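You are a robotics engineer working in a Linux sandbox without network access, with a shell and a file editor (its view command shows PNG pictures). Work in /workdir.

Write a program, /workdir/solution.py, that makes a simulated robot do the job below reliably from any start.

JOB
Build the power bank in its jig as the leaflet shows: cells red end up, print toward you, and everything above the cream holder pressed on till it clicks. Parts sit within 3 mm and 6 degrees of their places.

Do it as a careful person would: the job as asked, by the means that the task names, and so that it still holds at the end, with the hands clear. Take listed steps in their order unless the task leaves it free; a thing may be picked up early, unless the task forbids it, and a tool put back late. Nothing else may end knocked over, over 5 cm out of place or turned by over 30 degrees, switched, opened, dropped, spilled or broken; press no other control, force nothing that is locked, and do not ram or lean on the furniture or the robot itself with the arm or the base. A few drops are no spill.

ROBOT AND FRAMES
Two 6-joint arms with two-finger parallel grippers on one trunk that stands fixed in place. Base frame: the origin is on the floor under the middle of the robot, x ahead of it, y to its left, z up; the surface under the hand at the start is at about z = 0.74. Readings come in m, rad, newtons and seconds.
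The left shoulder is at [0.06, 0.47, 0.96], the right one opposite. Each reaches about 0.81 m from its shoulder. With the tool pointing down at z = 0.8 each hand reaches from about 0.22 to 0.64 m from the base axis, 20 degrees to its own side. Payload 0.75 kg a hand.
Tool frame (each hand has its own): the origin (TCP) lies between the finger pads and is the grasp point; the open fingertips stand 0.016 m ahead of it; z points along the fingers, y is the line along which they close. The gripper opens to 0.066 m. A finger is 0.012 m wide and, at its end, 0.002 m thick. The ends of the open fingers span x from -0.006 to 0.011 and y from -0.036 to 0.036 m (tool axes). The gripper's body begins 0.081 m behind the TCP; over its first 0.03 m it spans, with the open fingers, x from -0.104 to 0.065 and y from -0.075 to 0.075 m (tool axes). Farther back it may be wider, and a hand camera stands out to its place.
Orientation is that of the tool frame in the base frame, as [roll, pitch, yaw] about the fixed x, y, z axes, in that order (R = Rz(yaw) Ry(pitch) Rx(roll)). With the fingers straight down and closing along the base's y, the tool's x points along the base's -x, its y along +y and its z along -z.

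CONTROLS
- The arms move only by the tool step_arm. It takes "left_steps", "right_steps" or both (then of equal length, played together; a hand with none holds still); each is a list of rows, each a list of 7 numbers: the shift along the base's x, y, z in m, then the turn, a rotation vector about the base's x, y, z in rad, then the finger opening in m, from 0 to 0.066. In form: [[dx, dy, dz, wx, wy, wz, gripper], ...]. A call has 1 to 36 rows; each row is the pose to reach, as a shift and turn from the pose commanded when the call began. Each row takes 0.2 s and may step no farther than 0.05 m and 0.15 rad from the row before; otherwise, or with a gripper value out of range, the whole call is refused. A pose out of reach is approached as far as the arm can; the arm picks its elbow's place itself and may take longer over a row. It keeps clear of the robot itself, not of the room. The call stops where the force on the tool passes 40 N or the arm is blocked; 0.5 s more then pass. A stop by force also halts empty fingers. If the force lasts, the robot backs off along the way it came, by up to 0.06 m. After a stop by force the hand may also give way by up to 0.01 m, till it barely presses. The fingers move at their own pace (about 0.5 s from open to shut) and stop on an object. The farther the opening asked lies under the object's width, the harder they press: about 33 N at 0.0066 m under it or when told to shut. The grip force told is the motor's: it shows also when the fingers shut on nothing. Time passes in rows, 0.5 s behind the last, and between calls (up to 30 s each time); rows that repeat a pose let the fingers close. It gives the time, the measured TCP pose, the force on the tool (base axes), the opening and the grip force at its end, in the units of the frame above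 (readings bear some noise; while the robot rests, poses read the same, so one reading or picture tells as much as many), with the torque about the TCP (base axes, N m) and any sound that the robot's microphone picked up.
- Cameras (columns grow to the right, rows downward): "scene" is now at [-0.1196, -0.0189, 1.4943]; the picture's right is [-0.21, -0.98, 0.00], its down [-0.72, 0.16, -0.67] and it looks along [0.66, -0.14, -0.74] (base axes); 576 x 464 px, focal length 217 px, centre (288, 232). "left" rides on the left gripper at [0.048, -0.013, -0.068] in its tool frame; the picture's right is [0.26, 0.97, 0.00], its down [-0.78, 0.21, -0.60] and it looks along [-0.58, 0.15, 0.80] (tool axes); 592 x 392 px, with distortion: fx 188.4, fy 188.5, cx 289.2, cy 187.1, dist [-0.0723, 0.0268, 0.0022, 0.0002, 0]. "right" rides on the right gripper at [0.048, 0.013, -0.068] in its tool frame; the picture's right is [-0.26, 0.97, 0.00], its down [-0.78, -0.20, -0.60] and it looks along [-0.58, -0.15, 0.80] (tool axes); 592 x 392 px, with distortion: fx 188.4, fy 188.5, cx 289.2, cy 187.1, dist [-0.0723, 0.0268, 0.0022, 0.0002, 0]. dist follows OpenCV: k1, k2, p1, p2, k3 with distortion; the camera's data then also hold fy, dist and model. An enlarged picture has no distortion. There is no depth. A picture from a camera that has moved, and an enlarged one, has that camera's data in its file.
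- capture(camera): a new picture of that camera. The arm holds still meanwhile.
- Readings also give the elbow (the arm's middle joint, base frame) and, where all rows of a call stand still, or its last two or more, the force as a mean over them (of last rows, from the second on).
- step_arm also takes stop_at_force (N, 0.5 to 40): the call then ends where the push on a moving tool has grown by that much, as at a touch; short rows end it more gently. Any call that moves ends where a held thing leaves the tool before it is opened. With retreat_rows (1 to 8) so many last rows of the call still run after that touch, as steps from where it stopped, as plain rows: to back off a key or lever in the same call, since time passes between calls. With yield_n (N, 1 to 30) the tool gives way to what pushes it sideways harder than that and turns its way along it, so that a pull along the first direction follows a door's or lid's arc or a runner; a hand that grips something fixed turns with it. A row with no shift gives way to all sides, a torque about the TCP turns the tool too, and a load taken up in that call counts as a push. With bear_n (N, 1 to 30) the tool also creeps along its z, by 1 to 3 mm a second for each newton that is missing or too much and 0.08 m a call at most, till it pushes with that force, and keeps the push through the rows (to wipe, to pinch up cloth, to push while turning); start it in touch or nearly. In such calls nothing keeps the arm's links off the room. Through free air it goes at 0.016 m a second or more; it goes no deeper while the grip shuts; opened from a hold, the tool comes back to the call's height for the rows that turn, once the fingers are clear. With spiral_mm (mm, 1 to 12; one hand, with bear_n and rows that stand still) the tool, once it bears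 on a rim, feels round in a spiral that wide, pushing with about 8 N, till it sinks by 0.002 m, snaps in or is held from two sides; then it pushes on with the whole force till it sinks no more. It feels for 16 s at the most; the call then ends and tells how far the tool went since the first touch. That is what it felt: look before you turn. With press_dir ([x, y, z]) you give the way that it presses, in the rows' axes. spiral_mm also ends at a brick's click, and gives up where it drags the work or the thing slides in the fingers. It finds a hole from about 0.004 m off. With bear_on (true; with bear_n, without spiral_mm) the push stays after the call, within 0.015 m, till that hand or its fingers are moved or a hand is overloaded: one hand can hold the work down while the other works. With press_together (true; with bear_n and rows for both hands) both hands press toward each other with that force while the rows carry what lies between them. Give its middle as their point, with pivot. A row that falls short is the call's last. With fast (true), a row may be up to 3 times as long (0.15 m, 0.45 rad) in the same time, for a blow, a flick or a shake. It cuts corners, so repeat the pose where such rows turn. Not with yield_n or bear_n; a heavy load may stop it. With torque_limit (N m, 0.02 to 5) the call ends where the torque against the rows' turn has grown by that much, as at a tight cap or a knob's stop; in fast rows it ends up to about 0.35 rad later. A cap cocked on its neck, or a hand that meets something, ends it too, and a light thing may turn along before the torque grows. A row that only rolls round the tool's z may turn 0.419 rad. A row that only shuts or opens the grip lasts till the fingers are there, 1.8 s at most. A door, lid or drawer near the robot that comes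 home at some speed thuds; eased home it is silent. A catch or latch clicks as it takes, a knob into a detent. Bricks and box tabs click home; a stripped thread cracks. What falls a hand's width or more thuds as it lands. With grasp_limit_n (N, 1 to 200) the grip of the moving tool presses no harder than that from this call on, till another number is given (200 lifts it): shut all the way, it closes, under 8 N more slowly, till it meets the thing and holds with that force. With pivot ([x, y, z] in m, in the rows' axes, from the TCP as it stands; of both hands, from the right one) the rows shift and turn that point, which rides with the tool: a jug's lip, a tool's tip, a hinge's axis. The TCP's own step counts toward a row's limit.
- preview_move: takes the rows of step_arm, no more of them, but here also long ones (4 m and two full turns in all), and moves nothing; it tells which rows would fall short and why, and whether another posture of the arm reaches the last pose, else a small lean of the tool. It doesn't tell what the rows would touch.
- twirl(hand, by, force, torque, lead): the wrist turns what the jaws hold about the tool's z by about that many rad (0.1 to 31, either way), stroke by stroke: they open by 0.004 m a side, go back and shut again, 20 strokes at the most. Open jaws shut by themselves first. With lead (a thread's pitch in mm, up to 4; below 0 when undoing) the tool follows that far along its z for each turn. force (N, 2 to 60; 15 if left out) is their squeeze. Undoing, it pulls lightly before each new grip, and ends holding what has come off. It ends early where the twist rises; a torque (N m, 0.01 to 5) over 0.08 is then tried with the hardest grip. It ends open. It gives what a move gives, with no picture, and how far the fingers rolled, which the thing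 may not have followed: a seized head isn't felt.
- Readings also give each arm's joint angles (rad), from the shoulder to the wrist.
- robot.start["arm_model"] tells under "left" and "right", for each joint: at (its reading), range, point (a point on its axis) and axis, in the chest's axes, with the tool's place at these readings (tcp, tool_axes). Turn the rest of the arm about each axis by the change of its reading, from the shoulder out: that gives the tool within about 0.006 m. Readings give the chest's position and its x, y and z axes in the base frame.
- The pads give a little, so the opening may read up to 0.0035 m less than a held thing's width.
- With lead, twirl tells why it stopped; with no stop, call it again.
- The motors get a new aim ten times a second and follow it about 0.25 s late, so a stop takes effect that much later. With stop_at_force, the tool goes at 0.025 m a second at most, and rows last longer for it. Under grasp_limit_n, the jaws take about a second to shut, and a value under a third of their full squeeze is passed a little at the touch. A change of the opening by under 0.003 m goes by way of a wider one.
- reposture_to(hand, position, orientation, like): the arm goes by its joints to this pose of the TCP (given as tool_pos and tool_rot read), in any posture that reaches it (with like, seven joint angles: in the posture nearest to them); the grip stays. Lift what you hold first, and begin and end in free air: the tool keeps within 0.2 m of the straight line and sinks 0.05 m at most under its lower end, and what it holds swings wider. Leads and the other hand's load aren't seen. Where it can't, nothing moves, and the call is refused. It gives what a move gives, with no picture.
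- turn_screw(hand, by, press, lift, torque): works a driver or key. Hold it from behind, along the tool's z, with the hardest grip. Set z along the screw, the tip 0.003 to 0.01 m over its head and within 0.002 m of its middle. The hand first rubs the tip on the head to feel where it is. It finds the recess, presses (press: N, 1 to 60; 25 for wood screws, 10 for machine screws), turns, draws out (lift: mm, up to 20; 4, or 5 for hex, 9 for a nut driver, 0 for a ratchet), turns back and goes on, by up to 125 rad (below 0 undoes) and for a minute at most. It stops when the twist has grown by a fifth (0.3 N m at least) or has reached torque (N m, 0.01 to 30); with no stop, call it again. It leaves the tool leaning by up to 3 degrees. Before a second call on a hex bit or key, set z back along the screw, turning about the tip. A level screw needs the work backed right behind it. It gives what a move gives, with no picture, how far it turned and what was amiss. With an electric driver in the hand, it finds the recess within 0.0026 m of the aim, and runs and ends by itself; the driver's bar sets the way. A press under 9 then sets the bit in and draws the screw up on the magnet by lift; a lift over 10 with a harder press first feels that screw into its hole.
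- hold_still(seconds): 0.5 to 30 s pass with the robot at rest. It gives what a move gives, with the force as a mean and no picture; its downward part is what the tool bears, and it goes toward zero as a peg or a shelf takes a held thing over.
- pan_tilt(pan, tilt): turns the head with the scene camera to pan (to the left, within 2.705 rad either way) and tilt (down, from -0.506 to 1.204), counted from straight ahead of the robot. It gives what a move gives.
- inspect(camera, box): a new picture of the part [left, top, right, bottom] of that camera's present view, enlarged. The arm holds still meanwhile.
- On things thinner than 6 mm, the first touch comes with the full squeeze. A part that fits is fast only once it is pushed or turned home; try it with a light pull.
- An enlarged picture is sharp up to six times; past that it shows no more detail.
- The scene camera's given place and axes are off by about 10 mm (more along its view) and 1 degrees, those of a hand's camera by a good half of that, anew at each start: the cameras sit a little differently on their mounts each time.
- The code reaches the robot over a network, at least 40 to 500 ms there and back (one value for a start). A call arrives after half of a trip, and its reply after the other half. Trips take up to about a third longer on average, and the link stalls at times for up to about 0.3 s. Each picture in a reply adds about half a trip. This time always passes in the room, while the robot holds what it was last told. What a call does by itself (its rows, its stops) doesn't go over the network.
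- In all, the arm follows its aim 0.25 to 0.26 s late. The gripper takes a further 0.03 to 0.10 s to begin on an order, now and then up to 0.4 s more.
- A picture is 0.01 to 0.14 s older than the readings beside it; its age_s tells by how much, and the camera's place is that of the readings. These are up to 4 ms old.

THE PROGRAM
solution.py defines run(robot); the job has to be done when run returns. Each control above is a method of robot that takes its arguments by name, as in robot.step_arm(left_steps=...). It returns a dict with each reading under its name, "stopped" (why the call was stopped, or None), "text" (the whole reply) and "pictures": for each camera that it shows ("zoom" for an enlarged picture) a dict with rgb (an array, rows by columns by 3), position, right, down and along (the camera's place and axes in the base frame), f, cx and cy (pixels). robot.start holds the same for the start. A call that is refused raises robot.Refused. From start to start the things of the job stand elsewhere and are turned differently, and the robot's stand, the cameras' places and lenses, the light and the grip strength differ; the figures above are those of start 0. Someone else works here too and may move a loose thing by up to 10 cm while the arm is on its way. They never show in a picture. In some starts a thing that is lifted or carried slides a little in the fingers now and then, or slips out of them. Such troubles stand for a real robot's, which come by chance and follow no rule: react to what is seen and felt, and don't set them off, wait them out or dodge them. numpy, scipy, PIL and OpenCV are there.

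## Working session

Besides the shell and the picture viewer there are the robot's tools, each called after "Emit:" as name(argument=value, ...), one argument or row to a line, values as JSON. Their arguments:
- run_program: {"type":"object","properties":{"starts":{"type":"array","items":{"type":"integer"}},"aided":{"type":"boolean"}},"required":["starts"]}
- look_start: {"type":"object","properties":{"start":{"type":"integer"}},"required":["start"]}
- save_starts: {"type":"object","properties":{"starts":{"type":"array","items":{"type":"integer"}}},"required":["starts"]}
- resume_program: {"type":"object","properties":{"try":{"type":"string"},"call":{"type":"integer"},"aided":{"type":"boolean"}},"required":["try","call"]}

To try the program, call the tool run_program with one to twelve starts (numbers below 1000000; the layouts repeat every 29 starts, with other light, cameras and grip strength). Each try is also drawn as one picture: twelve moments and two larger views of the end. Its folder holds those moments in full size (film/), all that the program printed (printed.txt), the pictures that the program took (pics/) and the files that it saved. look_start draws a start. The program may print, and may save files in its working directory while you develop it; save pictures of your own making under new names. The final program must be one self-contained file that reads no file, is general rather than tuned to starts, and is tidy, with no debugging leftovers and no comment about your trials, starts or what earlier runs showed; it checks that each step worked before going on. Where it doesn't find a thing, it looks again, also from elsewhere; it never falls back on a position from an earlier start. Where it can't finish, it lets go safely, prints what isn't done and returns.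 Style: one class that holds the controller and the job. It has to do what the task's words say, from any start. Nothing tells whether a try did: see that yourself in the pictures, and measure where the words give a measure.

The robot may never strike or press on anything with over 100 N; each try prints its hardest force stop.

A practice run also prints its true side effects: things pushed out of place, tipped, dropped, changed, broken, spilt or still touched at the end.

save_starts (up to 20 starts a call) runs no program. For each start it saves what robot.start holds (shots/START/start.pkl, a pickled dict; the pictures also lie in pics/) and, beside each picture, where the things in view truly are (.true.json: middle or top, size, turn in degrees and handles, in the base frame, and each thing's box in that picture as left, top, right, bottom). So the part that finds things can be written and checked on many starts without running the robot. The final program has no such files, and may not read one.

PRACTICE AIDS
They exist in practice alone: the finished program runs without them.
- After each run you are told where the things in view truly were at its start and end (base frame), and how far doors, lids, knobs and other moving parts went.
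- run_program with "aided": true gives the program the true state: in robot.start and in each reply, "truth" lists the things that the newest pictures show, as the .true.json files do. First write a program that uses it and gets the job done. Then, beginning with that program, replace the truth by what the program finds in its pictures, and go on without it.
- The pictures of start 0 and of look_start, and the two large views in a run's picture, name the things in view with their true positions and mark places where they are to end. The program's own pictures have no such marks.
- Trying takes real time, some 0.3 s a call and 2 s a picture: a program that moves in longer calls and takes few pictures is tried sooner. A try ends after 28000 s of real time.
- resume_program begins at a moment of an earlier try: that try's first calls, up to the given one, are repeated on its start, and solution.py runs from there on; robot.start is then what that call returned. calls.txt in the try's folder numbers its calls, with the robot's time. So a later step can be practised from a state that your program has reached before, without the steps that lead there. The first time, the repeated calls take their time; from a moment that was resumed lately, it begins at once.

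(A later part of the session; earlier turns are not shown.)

```bash
cd /workdir/src; cat a_pose.py b_shapes.py d_arm.py e_parts.py
```

```text
"""Builds the power bank in its jig."""
from types import SimpleNamespace as Record

import cv2
import numpy as np
from scipy.optimize import least_squares
from scipy.spatial import ConvexHull
from scipy.spatial.transform import Rotation

MM = 1e-3
DEG = np.pi / 180
EYE = np.eye(4)
X, Y, Z = np.eye(3)


# ---------------------------------------------------------------- poses
# Poses are 4 x 4 matrices; most helpers also take stacks of them.

def unit(v):
    v = np.asarray(v, float)
    return v / np.maximum(np.linalg.norm(v, axis=-1, keepdims=True), 1e-12)


def turn(rotvec):
    rotvec = np.asarray(rotvec, float)
    return Rotation.from_rotvec(rotvec.reshape(-1, 3)).as_matrix().reshape(rotvec.shape + (3,))


def pose(rot=np.eye(3), at=(0, 0, 0)):
    rot, at = np.asarray(rot), np.asarray(at, float)
    m = np.zeros(np.broadcast_shapes(rot.shape[:-2], at.shape[:-1]) + (4, 4))
    m[..., :3, :3], m[..., :3, 3], m[..., 3, 3] = rot, at, 1
    return m


def inverse(m):
    back = np.swapaxes(m[..., :3, :3], -1, -2)
    return pose(back, -(back @ m[..., :3, 3:])[..., 0])


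def carry(m, points):
    """Points given in the frame of pose m, in the frame that m is given in."""
    at = m[..., None, :3, 3] if np.ndim(points) > 1 else m[..., :3, 3]
    return np.asarray(points) @ np.swapaxes(m[..., :3, :3], -1, -2) + at


def shifted(m, by):
    return pose(m[..., :3, :3], m[..., :3, 3] + by)


def nudged(m, step):
    """Pose m after a shift step[:3] and a turn step[3:] about its own origin."""
    return pose(turn(step[..., 3:]) @ m[..., :3, :3], m[..., :3, 3] + step[..., :3])


def offset(a, b):
    """The step with which nudged() takes pose a to pose b."""
    rot = b[..., :3, :3] @ np.swapaxes(a[..., :3, :3], -1, -2)
    rotvec = Rotation.from_matrix(rot.reshape(-1, 3, 3)).as_rotvec().reshape(rot.shape[:-1])
    return np.concatenate([b[..., :3, 3] - a[..., :3, 3], rotvec], axis=-1)


def box_corners(middle, half):
    return np.asarray(middle) + np.asarray(half) * (2 * np.mgrid[:2, :2, :2].reshape(3, -1).T - 1)


def spread(shift, angle):
    """The covariance of a pose from the standard deviations of its place and its turn."""
    return np.diag(np.square(np.r_[np.broadcast_to(shift, 3), np.broadcast_to(angle, 3)]))


def about(cover, m, centre):
    """A covariance of shifts and turns about a centre, as one about the origin of pose m."""
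    lever = np.eye(6)
    lever[:3, 3:] = np.cross(np.eye(3), m[:3, 3] - centre).T
    return lever @ cover @ lever.T


def turned(cover, rot):
    """A covariance given in the axes rot, in the axes that rot is given in."""
    both = np.kron(np.eye(2), rot)
    return both @ cover @ both.T
# ---------------------------------------------------------------- shapes
# A shape is put together from pieces, given in millimetres. Its edge samples hold a point, a
# tangent, the normals of the two faces that meet there and the radius by which the edge is rounded.
# Its solids are convex hulls, each of one colour but for some patches.

FACES = 12
# A paint's tint (log red / green, log blue / green) at its palest and its fullest, the tint's scatter,
# the least and the greatest log brightness, and how often it turns up unexpectedly.
PAINT = dict(mat=(-0.17, 0.09, -0.38, 0.24, 0.03, 4.15, 4.9, 0.03), table=(0.07, -0.19, 0.10, -0.27, 0.025, 4.45, 5.15, 0.03),
             grey=(0, -0.01, -0.05, 0.02, 0.025, 3.7, 4.7, 0.03), black=(0.02, -0.06, -0.04, 0.02, 0.025, 2.9, 4.5, 1),
             slate=(-0.10, 0.05, -0.26, 0.17, 0.03, 3.0, 4.4, 1), silver=(0.02, -0.06, -0.05, 0.03, 0.04, 4.0, 5.6, 0.3),
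             white=(0.02, -0.06, -0.05, 0.03, 0.025, 4.7, 5.7, 1), cream=(0.02, -0.11, 0.04, -0.17, 0.02, 4.85, 5.5, 1),
             teal=(-0.22, -0.08, -0.78, -0.09, 0.045, 3.7, 5.0, 1), red=(0.3, -0.07, 1.1, -0.16, 0.055, 3.7, 5.0, 1),
             green=(-0.11, -0.1, -0.85, -0.47, 0.045, 3.5, 5.1, 1), orange=(0.35, -0.35, 0.75, -1.1, 0.07, 3.6, 5.1, 1),
             gold=(0.1, -0.4, 0.2, -0.9, 0.06, 4.0, 5.5, 0.3), azure=(-0.45, 0.3, -0.8, 0.5, 0.05, 4.4, 5.2, 0.3))
COLOURS = tuple(PAINT)
PAINTS, RARITY = np.float32(list(PAINT.values()))[:, :-1], np.float32(list(PAINT.values()))[:, -1]
WONT = np.float32([2, 1.2] + [5] * (len(COLOURS) - 2))
MAT_COLOUR = np.float32([66, 90, 105])
MAY_LOOK = dict(silver=("white", "black", "grey", "cream"), white=("cream", "silver"), cream=("white",), black=("grey",), grey=("black", "silver"), slate=("black",))
BRIGHT = [name not in ("mat", "table", "grey", "black", "slate", "silver") for name in COLOURS]
KINSHIP = np.float32([[a == b or b in MAY_LOOK.get(a, ()) for a in COLOURS] for b in COLOURS])


def count(length, step):
    return max(2, int(round(length / step)))


def samples(points, tangent, n1, n2, radius=0.0, side=0.0):
    rows = np.zeros((len(points), 14))
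    rows[:, 0:3], rows[:, 3:6], rows[:, 6:9], rows[:, 9:12] = np.asarray(points) * MM, tangent, n1, n2
    rows[:, 12], rows[:, 13] = radius * MM, side
    return rows


def line(a, b, n1, n2, radius=0.0, side=0.0):
    a, b = np.array(a, float), np.array(b, float)
    length = np.linalg.norm(b - a)
    n = count(length, max(1.5, 0.35 * length ** 0.6))
    along = (np.arange(n)[:, None] + 0.5) / n
    return samples(a + along * (b - a), unit(b - a), n1, n2, radius, side)


def ring(x, y, z, radius, axial, radial, rounding=0.0):
    n = count(2 * np.pi * radius, 1.2 + 0.15 * radius)
    angle = 2 * np.pi * (np.arange(n) + 0.5) / n
    out = np.c_[np.cos(angle), np.sin(angle), np.zeros(n)]
    return samples([x, y, z] + radius * out, np.cross(Z, out), axial * Z, radial * out if radial else axial * Z, rounding)


def solid(corners, colour, rounding=0.0):
    corners = np.array(corners, float) * MM
    planes = np.unique(ConvexHull(corners).equations.round(7), axis=0)
    planes = np.vstack([planes] + [planes[:1]] * (FACES - len(planes)))
    return Record(corners=corners, planes=planes, colour=colour, inset=(0.1 + 0.35 * rounding) * MM)


def around(middle, width):
    return middle - width / 2, middle + width / 2


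def both_sides(near, far):
    return (near, far), (-far, -near)


def spans_of(*spans):
    """Spans as pairs of ends; a single number is a width about 0."""
    return np.array([around(0, s) if np.isscalar(s) else s for s in spans], float)


def patch(x, y, z, colour, round_one=False):
    """A stretch of the surface that has another colour, or none because it is a hole."""
    return [Record(spans=spans_of(x, y, z) * MM, colour=colour, order=2 if round_one else np.inf)]


def box(x, y, z, colour, rounding=0.0):
    spans, edges = spans_of(x, y, z), []
    for axis in range(3):
        i, j = (axis + 1) % 3, (axis + 2) % 3
        for si in (-1, 1):
            for sj in (-1, 1):
                ends = np.zeros((2, 3))
                ends[:, axis] = spans[axis] + [rounding, -rounding]
                ends[:, i] = spans[i, max(si, 0)] - si * rounding
                ends[:, j] = spans[j, max(sj, 0)] - sj * rounding
                edges.append(line(*ends, si * np.eye(3)[i], sj * np.eye(3)[j], rounding))
    corners = [(a, b, c) for a in spans[0] for b in spans[1] for c in spans[2]]
    return edges + [solid(corners, colour, rounding)]


def rod(x, y, z, diameter, colour, rounding=0.0, ends=(-1, 1)):
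    """An upright cylinder; ends tells which of its rims make an edge."""
    r = diameter / 2
    low, high = z[0] + rounding, z[1] - rounding
    parts = [line((x, y, low), (x, y, high), 0, 0, r, side) for side in (-1, 1)]
    parts += [ring(x, y, high if end > 0 else low, r - rounding, end, 1, rounding) for end in ends]
    angle = np.arange(10) * np.pi / 5
    return parts + [solid([(x + r * np.cos(a), y + r * np.sin(a), h) for a in angle for h in z], colour, rounding)]


def bore(x, y, z, diameter, facing=1):
    return [ring(x, y, z, diameter / 2, facing, -1)] + patch(around(x, diameter), around(y, diameter), around(z, 0.6), None, True)


def disc(z, diameter, colour):
    """A round patch of colour on a top face."""
    return [ring(0, 0, z, diameter / 2, 1, 0)] + patch(diameter, diameter, around(z, 0.6), colour, True)


def window(x, y, z, width, depth, facing=1, colour=None):
    """A square opening, or a patch of colour, in a level face."""
    w, d = width / 2, depth / 2
    return ([line((x - w, y + s * d, z), (x + w, y + s * d, z), facing * Z, -s * Y) for s in (-1, 1)]
            + [line((x + s * w, y - d, z), (x + s * w, y + d, z), facing * Z, -s * X) for s in (-1, 1)]
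            + patch(around(x, width), around(y, depth), around(z, 0.8), colour))


def shape(*pieces):
    items = [item for piece in pieces for item in piece]
    solids, patches = ([item for item in items if hasattr(item, key)] for key in ("planes", "spans"))
    edges = [item for item in items if isinstance(item, np.ndarray)]
    planes = np.array([s.planes for s in solids])
    inner = planes.copy()
    inner[..., 3] += np.array([[s.inset] for s in solids])
    corners = np.array([np.resize(s.corners, (2 * FACES, 3)) for s in solids])
    low, high = corners.min((0, 1)), corners.max((0, 1))
    return Record(edges=np.vstack([np.zeros((0, 14))] + edges), solids=solids, patches=patches, planes=planes, inner=inner,
                  corners=corners, middle=(low + high) / 2, size=high - low)


def surface(body, n):
    """About n points spread over a shape's surface, with their normals and colours and the area that each stands for."""
    hulls = [ConvexHull(s.corners) for s in body.solids]
    triangles = np.vstack([hull.points[hull.simplices] for hull in hulls])
    normals = np.vstack([hull.equations[:, :3] for hull in hulls])
    colours = np.array([s.colour for s, hull in zip(body.solids, hulls) for _ in hull.simplices], object)
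    areas = np.cumsum(np.linalg.norm(np.cross(*np.moveaxis(triangles[:, 1:] - triangles[:, :1], 1, 0)), axis=1) / 2)
    which = np.searchsorted(areas, (np.arange(n) + 0.5) / n * areas[-1])
    shares = np.outer(np.arange(n), [0.7548776662, 0.5698402910]) % 1
    shares = np.where(shares.sum(1, keepdims=True) > 1, 1 - shares, shares)
    points = (np.c_[1 - shares.sum(1), shares][:, None] @ triangles[which])[:, 0]
    normals, colours = normals[which], colours[which]
    for each in body.patches:
        where = np.abs(points - each.spans.mean(1)) / np.ptp(each.spans, axis=1) * 2
        colours[(np.linalg.norm(where[:, :2], each.order, axis=1) < 1) & (where[:, 2] < 1)] = each.colour
    keep = (distances(points + 0.2 * MM * normals, placed((body, EYE))) > 0) & colours.astype(bool)
    return Record(points=points[keep], normals=normals[keep], colours=np.array([COLOURS.index(c) for c in colours[keep]]), area=areas[-1] / n)


def joined(*bodies):
    """One shape out of some (shape, pose) pairs."""
    edges, solids = [], []
    for body, m in bodies:
        rows = body.edges.copy()
        rows[:, :12] = (rows[:, :12].reshape(-1, 3) @ m[:3, :3].T).reshape(-1, 12)
        rows[:, :3] += m[:3, 3]
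        edges.append(rows)
        solids += [Record(corners=carry(m, s.corners), planes=planes, colour=s.colour, inset=s.inset)
                   for s, planes in zip(body.solids, placed((body, m)).planes)]
    return shape(edges, solids)


def placed(*bodies):
    """The solids of some (shape, pose) pairs, with the boxes that bound them."""
    planes, corners = [np.zeros((0, FACES, 4))], [np.zeros((0, 2 * FACES, 3))]
    for body, m in bodies:
        normals = body.planes[..., :3] @ m[:3, :3].T
        planes.append(np.dstack([normals, body.planes[..., 3] - normals @ m[:3, 3]]))
        corners.append(carry(m, body.corners))
    corners = np.vstack(corners)
    return Record(planes=np.vstack(planes), low=corners.min(1), high=corners.max(1))


def distances(points, solids, cap=25 * MM):
    """How far each point is at least from the solids (negative inside), up to cap."""
    flat = points.reshape(-1, 3).astype(np.float32)
    out = np.full(len(flat), cap, np.float32)
    order = np.flatnonzero(flat[:, 2] < solids.high[:, 2].max(initial=-1) + cap)
    order = order[np.argsort(flat[order, 0])]
    x, y, z = columns = np.ascontiguousarray(flat[order].T)
    for planes, low, high in zip(solids.planes.astype(np.float32), solids.low - cap, solids.high + cap):
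        span = slice(*np.searchsorted(x, np.float32([low[0], high[0]])))
        near = span.start + np.flatnonzero((y[span] > low[1]) & (y[span] < high[1]) & (z[span] > low[2]) & (z[span] < high[2]))
        if len(near):
            depth = (planes[:, :3] @ columns[:, near] + planes[:, 3:]).max(0)
            out[order[near]] = np.minimum(out[order[near]], depth)
    return out.reshape(points.shape[:-1])


def hidden(points, eye, planes):
    """Which points have one of these convex solids between them and the eye."""
    if not len(planes) or not len(points):
        return np.zeros(len(points), bool)
    flat = planes.reshape(-1, 4).astype(np.float32)
    near = (flat[:, :3] @ points.T.astype(np.float32) + flat[:, 3:]).reshape(len(planes), FACES, -1)
    far = (flat[:, :3] @ eye.astype(np.float32) + flat[:, 3]).reshape(len(planes), FACES, 1)
    with np.errstate(divide="ignore", invalid="ignore"):
        cut = near / (near - far)
    enter = np.where(near > 0, np.where(far > 0, 2, cut), 0).max(1)
    leave = np.where((near <= 0) & (far > 0), cut, 1).min(1)
    return (enter < leave).any(0)
# ---------------------------------------------------------------- arms and hands
# Joint angles are kept as the right arm counts them; the left arm's readings are mirrored.

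AXES = (Z, Y, Y, Z, Y, Z)
LINKS = np.array([(0, 0, 0), (0.05955, 0, 0.3), (0, 0, 0.3), (0, 0, 0), (0, 0, 0), (0, 0, 0.1997)])
LOWEST = np.array([-3.054, -1.815, 0.197, -3.054, -1.833, -3.054])
HIGHEST = np.array([3.054, 1.222, 3.107, 3.054, 2.199, 3.054])
READ = [0, 1, 3, 4, 5, 6]
STIFFNESS = np.array([43, 265, 227, 10, 37, 10.4])
# How far a joint's aim must lead it, in rad: for the weight that it bears (per N m), and for friction.
SAG = np.array([0, 3.15, 2.3, 17, 12, 30]) * 1e-3
DRAG = np.array([3.5, 4, 8, 3.5, 2, 4]) * 1e-3
LOADED_DRAG = np.array([0, 1.25, 0, 0, 0, 0]) * 1e-3
WIDEST = 0.066
MOUNT = pose(Rotation.from_matrix([[-0.2557, -0.776, -0.5766], [0.9668, -0.2052, -0.1526], [0, -0.5964, 0.8027]]).as_matrix(), (0.0475, 0.0127, -0.068))
PAD = np.array([2.2, 0, 16]) * MM
TIP_EDGES = np.array([(-2.8, 0, 16), (7.1, 0, 16), (2.2, -2, 16), (2.2, 2, 16)]) * MM
# Sections of a finger (y counts outward from the gap) and of the hand behind it: z, x and y spans.
FINGER = (((16, (-2.8, 7.1), (0, 2)), (-40, (-22.6, 17.8), (5.7, 26.6))),
          ((-40, (-24, 24), (5.7, 29)), (-81, (-32, 33), (5.7, 40))))
PALM = (((-81, (-22, 33), (-75, 75)), (-110, (-22, 33), (-75, 75))),
        ((-85, (-104, -22), (-25, 25)), (-135, (-104, -22), (-25, 25))),
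        ((-62, (40, 65), (-26, 26)), (-90, (33, 65), (-26, 26))),
        ((-110, (-38, 38), (-40, 40)), (-230, (-35, 35), (-35, 35))))


def chain(joints):
    """The tool's pose, and each joint's axis and a point on it, in the shoulder's frame."""
< truncated lines 312-344 >
...np.clip(rest[..., 2, 2], -1, 1)), np.arctan2(s * rest[..., 2, 1], -s * rest[..., 2, 0])], -1) for s in (1, -1)]
    return np.where((cosine < 1)[..., None, None], np.stack(both, -2), np.nan)


def leeway(joints):
    """How far a posture is from the joints' limits and from a straight elbow or wrist; 0.3 is well enough."""
    limits = np.minimum(joints - LOWEST, HIGHEST - joints).min(-1)
    return np.nan_to_num(np.minimum(np.minimum(4 * limits, joints[..., 2] - LOWEST[2]), 2 * np.abs(joints[..., 4]) - 0.1), nan=-1)


def joints_for(tool, counted, shift, angle):
    """The joint angles that agree best with a read tool pose and with the coarser joint readings."""
    weight = np.linalg.inv(spread(shift, angle))
    rows = jacobian(counted)
    return counted + np.linalg.solve(rows.T @ weight @ rows + np.eye(6) / 0.0007 ** 2, rows.T @ weight @ offset(chain(counted)[0], tool))


def section_solid(sections, side=1, gap=0.0):
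    return solid([(x, side * (y + gap), z) for z, xs, ys in sections for x in xs for y in ys], None, 0.5)


def fingers_shape(width):
    """The fingers at an opening, with the edges that the hand's own camera sees."""
    gap, pieces = width / MM / 2, []
    for side in (-1, 1):
        pieces += [section_solid(sections, side, gap) for sections in FINGER]
        back, front, outer = (np.array(ends) * [1, side, 1] + side * gap * Y for ends in (
            [(-2.8, -0.1, 16), (-19.1, 4.45, -30)], [(7.15, 0, 16), (15.75, 4.95, -30)], [(7, 1.95, 16), (16.15, 22.2, -30)]))
        inside, top = unit([0, -side, -0.1]), unit([1, 0, 0.3])
        pieces += [line(*back, inside, unit([-1, 0, 0.25])), line(*front, inside, top),
                   line(*outer, top, unit([0, side, 0.35])), line(back[0], front[0], inside, Z)]
    return shape(pieces)


def skin(sections, first, last):
    """Points on a solid's front and sides, from first to last mm apart, each with the margin it needs."""
    near, far = (np.array([z, *xs, *ys], float) for z, xs, ys in sections)
    rows, along = [], 0.0
    while along < 1.001:
        z, x0, x1, y0, y1 = near + along * (far - near)
        step = first + along * (last - first)
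        xs, ys = np.linspace(x0, x1, count(x1 - x0 + step, step)), np.linspace(y0, y1, count(y1 - y0 + step, step))
        rows += [(x, y, z, 0.3 * (step - 2.5)) for x in xs for y in ys if along == 0 or x in (x0, x1) or y in (y0, y1)]
        along += step / (near[0] - far[0])
    return np.array(rows) * MM


def fingertip_poses(points, way, tilt, roll):
    """Tool poses that lean by tilt toward a bearing, with the shut fingers' lowest edge at the points; and that edge."""
    rot = turn(np.outer(way, Z)) @ turn(np.outer(np.pi - tilt, Y)) @ turn(np.outer(roll, Z))
    tips = TIP_EDGES[(rot[:, 2] @ TIP_EDGES.T).argmin(1)]
    return pose(rot, points - (rot @ tips[..., None])[..., 0]), tips


PALM_SHAPE = shape([section_solid(sections) for sections in PALM])
WRIST_SHAPE = shape(box(130, 130, (-280, -140), None)[-1:])
FOREARM_SHAPE = shape(box(80, 80, (-40, 330), None)[-1:])
FINGER_SKIN = np.vstack([skin(FINGER[0], 2.5, 10), skin(FINGER[1], 16, 20)])
PALM_SKIN = np.vstack([skin(sections, step, step) for sections, step in zip(PALM, (20, 20, 14, 30))])
SKIN = np.vstack([FINGER_SKIN, FINGER_SKIN * [1, -1, 1, 1], PALM_SKIN])
SWAY = np.repeat([0.5, -0.5, 0], [len(FINGER_SKIN), len(FINGER_SKIN), len(PALM_SKIN)])


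def hand_gaps(tools, widths, solids):
    """How far hands at these poses and openings stay from the solids."""
    local = SKIN[:, :3] + np.multiply.outer(np.multiply.outer(widths, SWAY), Y)
    return (distances(carry(tools, local), solids) - SKIN[:, 3]).min(-1)
# ---------------------------------------------------------------- the station and the parts
# The station's frame has its origin on the mat under the middle of the jig, x to the robot's right,
# y away from it and z up. A part's frame lies the same way when it is seated, with z = 0 at its foot.

TABLE = -8 * MM
AREA = np.array([(-0.6, -0.45), (0.6, 0.18)])
CELL_SPOTS = [(x, y) for y in (22, -22) for x in (-39, -13, 13, 39)]
PORTS = (-37, -17, 3)

BASE = shape(
    box(116, 68, (3.6, 22), "black", 0.1), *[bore(x, y, 22, 19.05) for x, y in CELL_SPOTS],
    *[rod(x, 0, (22, 56), 7.6, "black", 0, (1,)) + rod(x, 0, (56, 68), 4.5, "black", 0, ()) for x in (-52.5, 52.5)])
STATION = shape(
    box(800, (-215, 105), (-8, -0.1), "mat", 1),
    *[box(x, 84, (0, 3.3), "silver", 0.1) for x in both_sides(63.6, 72)],
    *[box(x, y, (0, 3.3), "silver", 0.1) for x in both_sides(30, 63.6) for y in both_sides(38.9, 46)],
    *[box(around(-282, 196), around(y, 32), (0, 16), "grey", 0.3) for y in (-110, -175)],
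    *[box(around(-190, 84), around(y, 20), (0, 14), "grey", 0.3) + bore(-216, y, 14, 5.7) + bore(-164, y, 14, 5.7) for y in (20, -40)],
    box(around(-70, 80), around(-160, 26), (0, 10), "grey", 0.3), window(-70, -160, 10, 25.2, 5.7),
    box(around(45, 32), around(-160, 26), (0, 10), "grey", 0.3), window(45, -160, 10, 14, 5.2),
    *[box(around(x, 26), around(-170, 20), (0, 12), "grey", 0.3) + window(x, -170, 12, 13.3, 5.6) for x in (115, 160, 205)],
    *[box(around(x, 7), around(-15, 70), (0, 7), "black", 0.3) for x in (-361, -309)],
    box(116, 68, (3.6, 22), "black", 0.1), *[bore(x, y, 22, 19.05) for x, y in CELL_SPOTS])
MAT, FIXTURES = shape(STATION.solids[:1]), shape(STATION.solids[1:])
# The table, the leaflet and the walls; the platform that bears the arms is given in the robot's frame.
ROOM = shape(*[box(*spans, None)[-1:] for spans in ((1800, (-700, 400), (-200, -8)), ((-262, 245), (121, 220), (-8, 330)),
                                                    ((-900, -700), (-700, 400), (-8, 900)), (1800, (290, 400), (-8, 900)))])
WALLS = shape(ROOM.solids[1:])
PLATFORM = shape(box((-300, 185), 1300, (700, 840), None)[-1:])

SHAPES = dict(
    cell=shape(rod(0, 0, (0, 65), 18.5, "teal", 2.5), patch(20, 20, (55.5, 61.5), "red"), disc(65.15, 13.9, "red"), disc(65.15, 6.6, "silver"), patch(14, 14, 1, None, True)),
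    holder=shape(box(114, 66, (0, 7), "cream"), box(39.8, 13.9, (7, 16.8), "cream"), window(0, 0, 16.8, 25, 5.2),
                 *[bore(x, y, 7, 19.9) for x, y in CELL_SPOTS], *[bore(x, 0, 7, 5.7) for x in (-52.5, 52.5)],
                 *[bore(x, y, 7, 4.5) for x in (-26, 26) for y in (-22, 22)]),
    rail=shape(box(100, 12, (12.5, 21), "red", 0.8), *[rod(x, 0, (0.4, 12.5), 3.8, "silver", 1, (-1,)) for x in (-26, 26)],
               *[window(x, 0, 12.2, 9, 9, -1, "silver") + bore(x, 0, 21, 4) for x in (-39, -13, 13, 39)]),
    board=shape(box(96, 27, (7.1, 8.6), "green"), box(24, 4.5, (0, 7.1), "black"),
                *[box(around(x, 14.4), 7, (8.6, 23), "silver") + window(x, 0, 23, 12.7, 4.9) for x in PORTS],
                box(around(24, 18), 7.7, (8.6, 15.7), "black"), box(around(41.8, 6.5), 6.5, (8.6, 13.1), "silver"),
                rod(41.8, 0, (13.1, 24.7), 3.2, "black", 1, (1,))),
    display=shape(box(20, 18, (6.5, 15.5), "white", 0.7), box(12, 3.5, (0, 6.5), "gold", 0.4), window(0, 0, 15.5, 17.8, 15.85, 1, "black"),
                  window(0, -6.4, 15.5, 15.8, 1.4, 1, "azure")),
    shell=shape(*[box(124, y, (0, 88), "slate") for y in both_sides(35, 38)], *[box(x, 76, (0, 88), "slate") for x in both_sides(59, 62)]),
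    lid=shape(box(124, 76, (5, 8), "black", 0.2), box(118.5, 70, (0, 5), "black"), box(55, around(19.2, 11), (5, 21.5), "black", 3),
              *[window(x, 0, 8, 15.7, 8.5) for x in PORTS], window(23.9, 0, 8, 18.8, 16.5), bore(41.6, 0, 8, 11.8)),
    button=shape(rod(0, 0, (0, 14), 10, "orange", 0.9)),
    plug=shape(box(16, 9, (12, 20), "white", 0.8), box(12, 4.6, (0.5, 12), "white", 0.2)))


ROUND = pose(turn(np.outer(np.arange(0, 360, 15) * DEG, Z)))
HALF_TURN = ROUND[12]
STRIPE = np.array([(x, -6.4, 15.5) for x in np.linspace(-7, 7, 15)]) * MM
PRINT = np.array([(x, -38, z) for z in range(44, 62, 2) for x in np.linspace(-30, 30, 100)]) * MM
UPRIGHT, ON_FRONT, ON_BACK, ON_TOP = pose(turn(np.outer(np.array([0, 90, -90, 180]) * DEG, X)))
ON_LEFT, ON_RIGHT = pose(turn(np.outer(np.array([-90, 90]) * DEG, Y)))
# The ways in which a loose part may lie, as turns in degrees from upright.
TILTS = {name: [a * X for a in about_x] + [a * Y for a in about_y] for name, about_x, about_y in (
    ("cell", (0, 90, 180), ()), ("holder", (0,), ()), ("rail", (0, 90, 180), ()), ("board", (0, 30, -30, 130, -130, 180), ()),
    ("display", (0, 50, -50, 90, -90, 180), (50, -50, 90, -90)), ("shell", (0,), ()), ("lid", (0,), ()), ("button", (0, 90), ()), ("plug", (0, 85, 180), (85,)))}
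# Where the fingertips press a part home.
PRESSES = dict(rail=[(-26, 0, 21), (26, 0, 21)], board=[(3, 0, 23)], display=[(0, 0, 15.5)], shell=[(0, -36.5, 88), (0, 36.5, 88)],
               lid=[(0, -12, 8)], button=[(0, 0, 14)], plug=[(0, 0, 20)])
SPARES = np.array([2.2, 4, 7]) * MM
LEANS = pose(turn(np.outer(np.array([0, 4, 8, 12]) * DEG, X)))
# Where a grasp does not fit as it is, it may be taken higher, or turned about the vertical: rise, twist and cost.
EASINGS = [(rise * MM, twist * DEG, 2 * rise + (twist != 0) * 6 + abs(twist) / 6) for twist in (0, 15, -15, 30, -30, 45, -45) for rise in (0, 1.5, 3)]
# The stroke that finds a way in: how far under the rim, how much of SHORT and how much of the slope.
STROKE = ((-2.5, 1, 1), (0, 1, 1), (2, 1, 1), (3.5, 0.8, 1), (5, 0.6, 1), (6, 0.3, 0.9), (7, 0, 0.6), (8, 0, 0.3))
AWKWARD = 24
RUN_IN, LIFT, HOVER, SHORT = 40 * MM, 40 * MM, 12 * MM, 1.8 * MM


def gap_cost(gaps):
    return np.where(gaps > -1.2 * MM, 10 * np.exp(-np.maximum(gaps / (1.2 * MM), -1)), np.inf)


def cheapest(costs, most=25):
    order = np.argsort(costs)[:most]
    return order[np.isfinite(costs[order])]


def pinch(at, axis, width, bite=2, cost=0.0, skews=(0,), angles=range(0, 360, 15), shallow=False):
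    """Grasps, from all sides, that close along an axis on a point; the tips pass it by bite.

    In a shallow grasp it is the tips' lowest corner that comes to the point."""
    rows = []
    for angle in angles:
        z = turn(axis * angle * DEG) @ (X if axis is Z else -Z)
        for y in (axis, -axis):
            for skew in skews:
                rot = np.column_stack([np.cross(y, z), y, z]) @ turn(X * skew * DEG)
                tip = TIP_EDGES[int(rot[2, 0] < 0)] if shallow else PAD
                rows.append((pose(rot, np.array(at) * MM + rot @ (bite * MM * Z - tip)), width * MM, cost + 0.1 * abs(skew)))
    return rows


def part(name, seats, entries, release, slopes, turns, rests, *pinches):
    """What there is to know of a kind of part.

    It has to find its way in at the entries, in mm over the seat, with its foot sloping by so many degrees along x and y;
    from release mm it may be let go. It looks alike after its turns, and lies safely on its rests."""
    body = SHAPES[name]
    grasps, widths, costs = map(np.array, zip(*[row for rows in pinches for row in rows]))
    own = placed((body, EYE))
    free, dense = hand_gaps(grasps, widths, own) > -1.2 * MM, surface(body, 3000).points
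    for width in set(widths):
        free[widths == width] &= distances(carry(inverse(grasps[widths == width]), dense), placed((fingers_shape(width), EYE)), MM).min(1) > -0.7 * MM
    end_on = (np.linalg.norm(carry(grasps, MOUNT[:3, 3] * [1, 0, 1])[:, :2], axis=1) < 0.018) & (body.size[2] > 3 * body.size[0])
    grasps, widths, costs = grasps[free], widths[free], (costs + 2 * end_on)[free]
    room = [np.min([hand_gaps(grasps @ pose(at=-back * Z), np.minimum(widths + 2 * spare, WIDEST), own) for back in (0, 0.008, 0.02)], 0) for spare in SPARES]
    attitudes = []
    for m in (pose(turn(np.outer(np.arange(0, 360, 7.5 if body.size.max() > 0.03 else 15) * DEG, Z)))[:, None] @ pose(turn(np.array(TILTS[name]) * DEG))).reshape(-1, 4, 4):
        if not attitudes or apart(Record(turns=turns), m, np.array(attitudes)).min() > 4 * DEG:
            attitudes.append(m)
    return Record(name=name, presses=PRESSES.get(name, []), attitudes=np.array(attitudes), colour=body.solids[0].colour, shape=body, seats=pose(at=np.array(seats) * MM), entries=np.array(entries) * MM, release=release * MM, slopes=np.array(slopes) * DEG, turns=turns, rests=rests,
                  grasps=grasps, widths=widths, costs=costs, passes={}, room=np.array(room), points=np.vstack([s.corners for s in body.solids] + [body.edges[::4, :3], surface(body, 150).points]),
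                  middle=body.middle, size=body.size, skin=surface(body, 500))


HALF, SLANTS = range(0, 181, 15), (-75, -60, -45, 45, 60, 75)
CELL = part("cell", [(x, y, 4) for x, y in CELL_SPOTS], [18], 8, (3, 4), ROUND, [UPRIGHT],
            *[pinch((0, 0, z), X, 18.5, bite, angles=HALF) for z, bite in ((57, 3), (36, 4), (14, 4))])
HOLDER = part("holder", [(0, 0, 56)], [13], 5, (0, 0), ROUND[::12], [UPRIGHT],
              pinch((0, 0, 13.5), X, 39.8, 1), *[pinch((x, 0, 13.5), Y, 13.9, 1, cost=0.02 * x) for x in (0, 13)])
RAIL = part("rail", [(0, y, 56.8) for y in (22, -22)], [5.8], 3, (0, 0), ROUND[::12], [ON_FRONT, ON_TOP],
            pinch((44, 0, 18), Y, 12, cost=1, skews=(0, -5, 5)), *[pinch((x, 0, 17.5), Y, 12, cost=0.015 * x) for x in (0, 26)],
            *[pinch((x, 0, 16.7), Z, 8.8, cost=0.015 * x) for x in (0, 13, 41)])
BOARD = part("board", [(0, 0, 65.7)], [7], 3, (1.5, 5), ROUND[:1], [UPRIGHT],
             pinch((-17, 0, 19), X, 54.4, 1), *[pinch((x, 0, 17.5), Y, 7, cost=0.015 * abs(x)) for x in PORTS],
             *[pinch((x, 0, 7.85), Y, 27, 4, cost=1) for x in (-30, 30)], *[pinch((x, y, 7.85), Z, 1.5, 1, cost=1.5) for x in (-30, 30) for y in (-9, 9)])
DISPLAY = part("display", [(24, 0, 75.4)], [6], 3, (3, 5), ROUND[:1], [ON_FRONT, ON_BACK, ON_TOP, ON_LEFT, ON_RIGHT],
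               pinch((0, 0, 12), X, 20, 0), pinch((0, 0, 10.5), X, 20, 0, 0.5, angles=SLANTS, shallow=True), pinch((0, 0, 12), Y, 18, 0), pinch((0, 0, 2.5), Y, 3.5, cost=1), *[pinch((0, y, 10.7), Z, 9.5, 0, cost=1) for y in (-6, 6)])
SHELL = part("shell", [(0, 0, 3.6)], [60, 18.4], 8, (0, 0), ROUND[:1], [UPRIGHT],
             *[pinch((x, y, 79), X, 3, cost=0.03 * abs(y)) for x in (-60.5, 60.5) for y in (-18, 0, 18)],
             *[pinch((x, y, 79), Y, 3, cost=0.03 * abs(x)) for x in (-30, 0, 30) for y in (-36.5, 36.5)])
LID = part("lid", [(0, 0, 86.6)], [5], 3, (1.5, 2), ROUND[:1], [UPRIGHT],
           pinch((0, 19.2, 16), X, 55, 1), *[pinch((x, 19.2, 16), Y, 11, cost=0.02 * abs(x)) for x in (-18, 0, 18)])
BUTTON = part("button", [(41.8, 0, 82.4)], [12], 8, (3, 4), ROUND, [UPRIGHT, ON_TOP],
              pinch((0, 0, 10), X, 10, angles=HALF), pinch((0, 0, 5), X, 10, angles=HALF), pinch((0, 0, 7), Z, 14, 1, cost=1, angles=(0,)))
PLUG = part("plug", [(x, 0, 83.6) for x in PORTS], [5], 4, (3, 5), ROUND[::12], [ON_FRONT, ON_TOP],
            pinch((0, 0, 16.5), X, 16, 1), pinch((0, 0, 16.5), X, 16, 0.5, 2, angles=SLANTS, shallow=True), pinch((0, 0, 16), Y, 9, 1), pinch((0, 0, 4), Y, 4.7, 1, cost=1), pinch((0, 0, 10), Z, 19.7, 1, cost=1))
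PARTS = (CELL, HOLDER, RAIL, BOARD, DISPLAY, SHELL, LID, BUTTON, PLUG)
```

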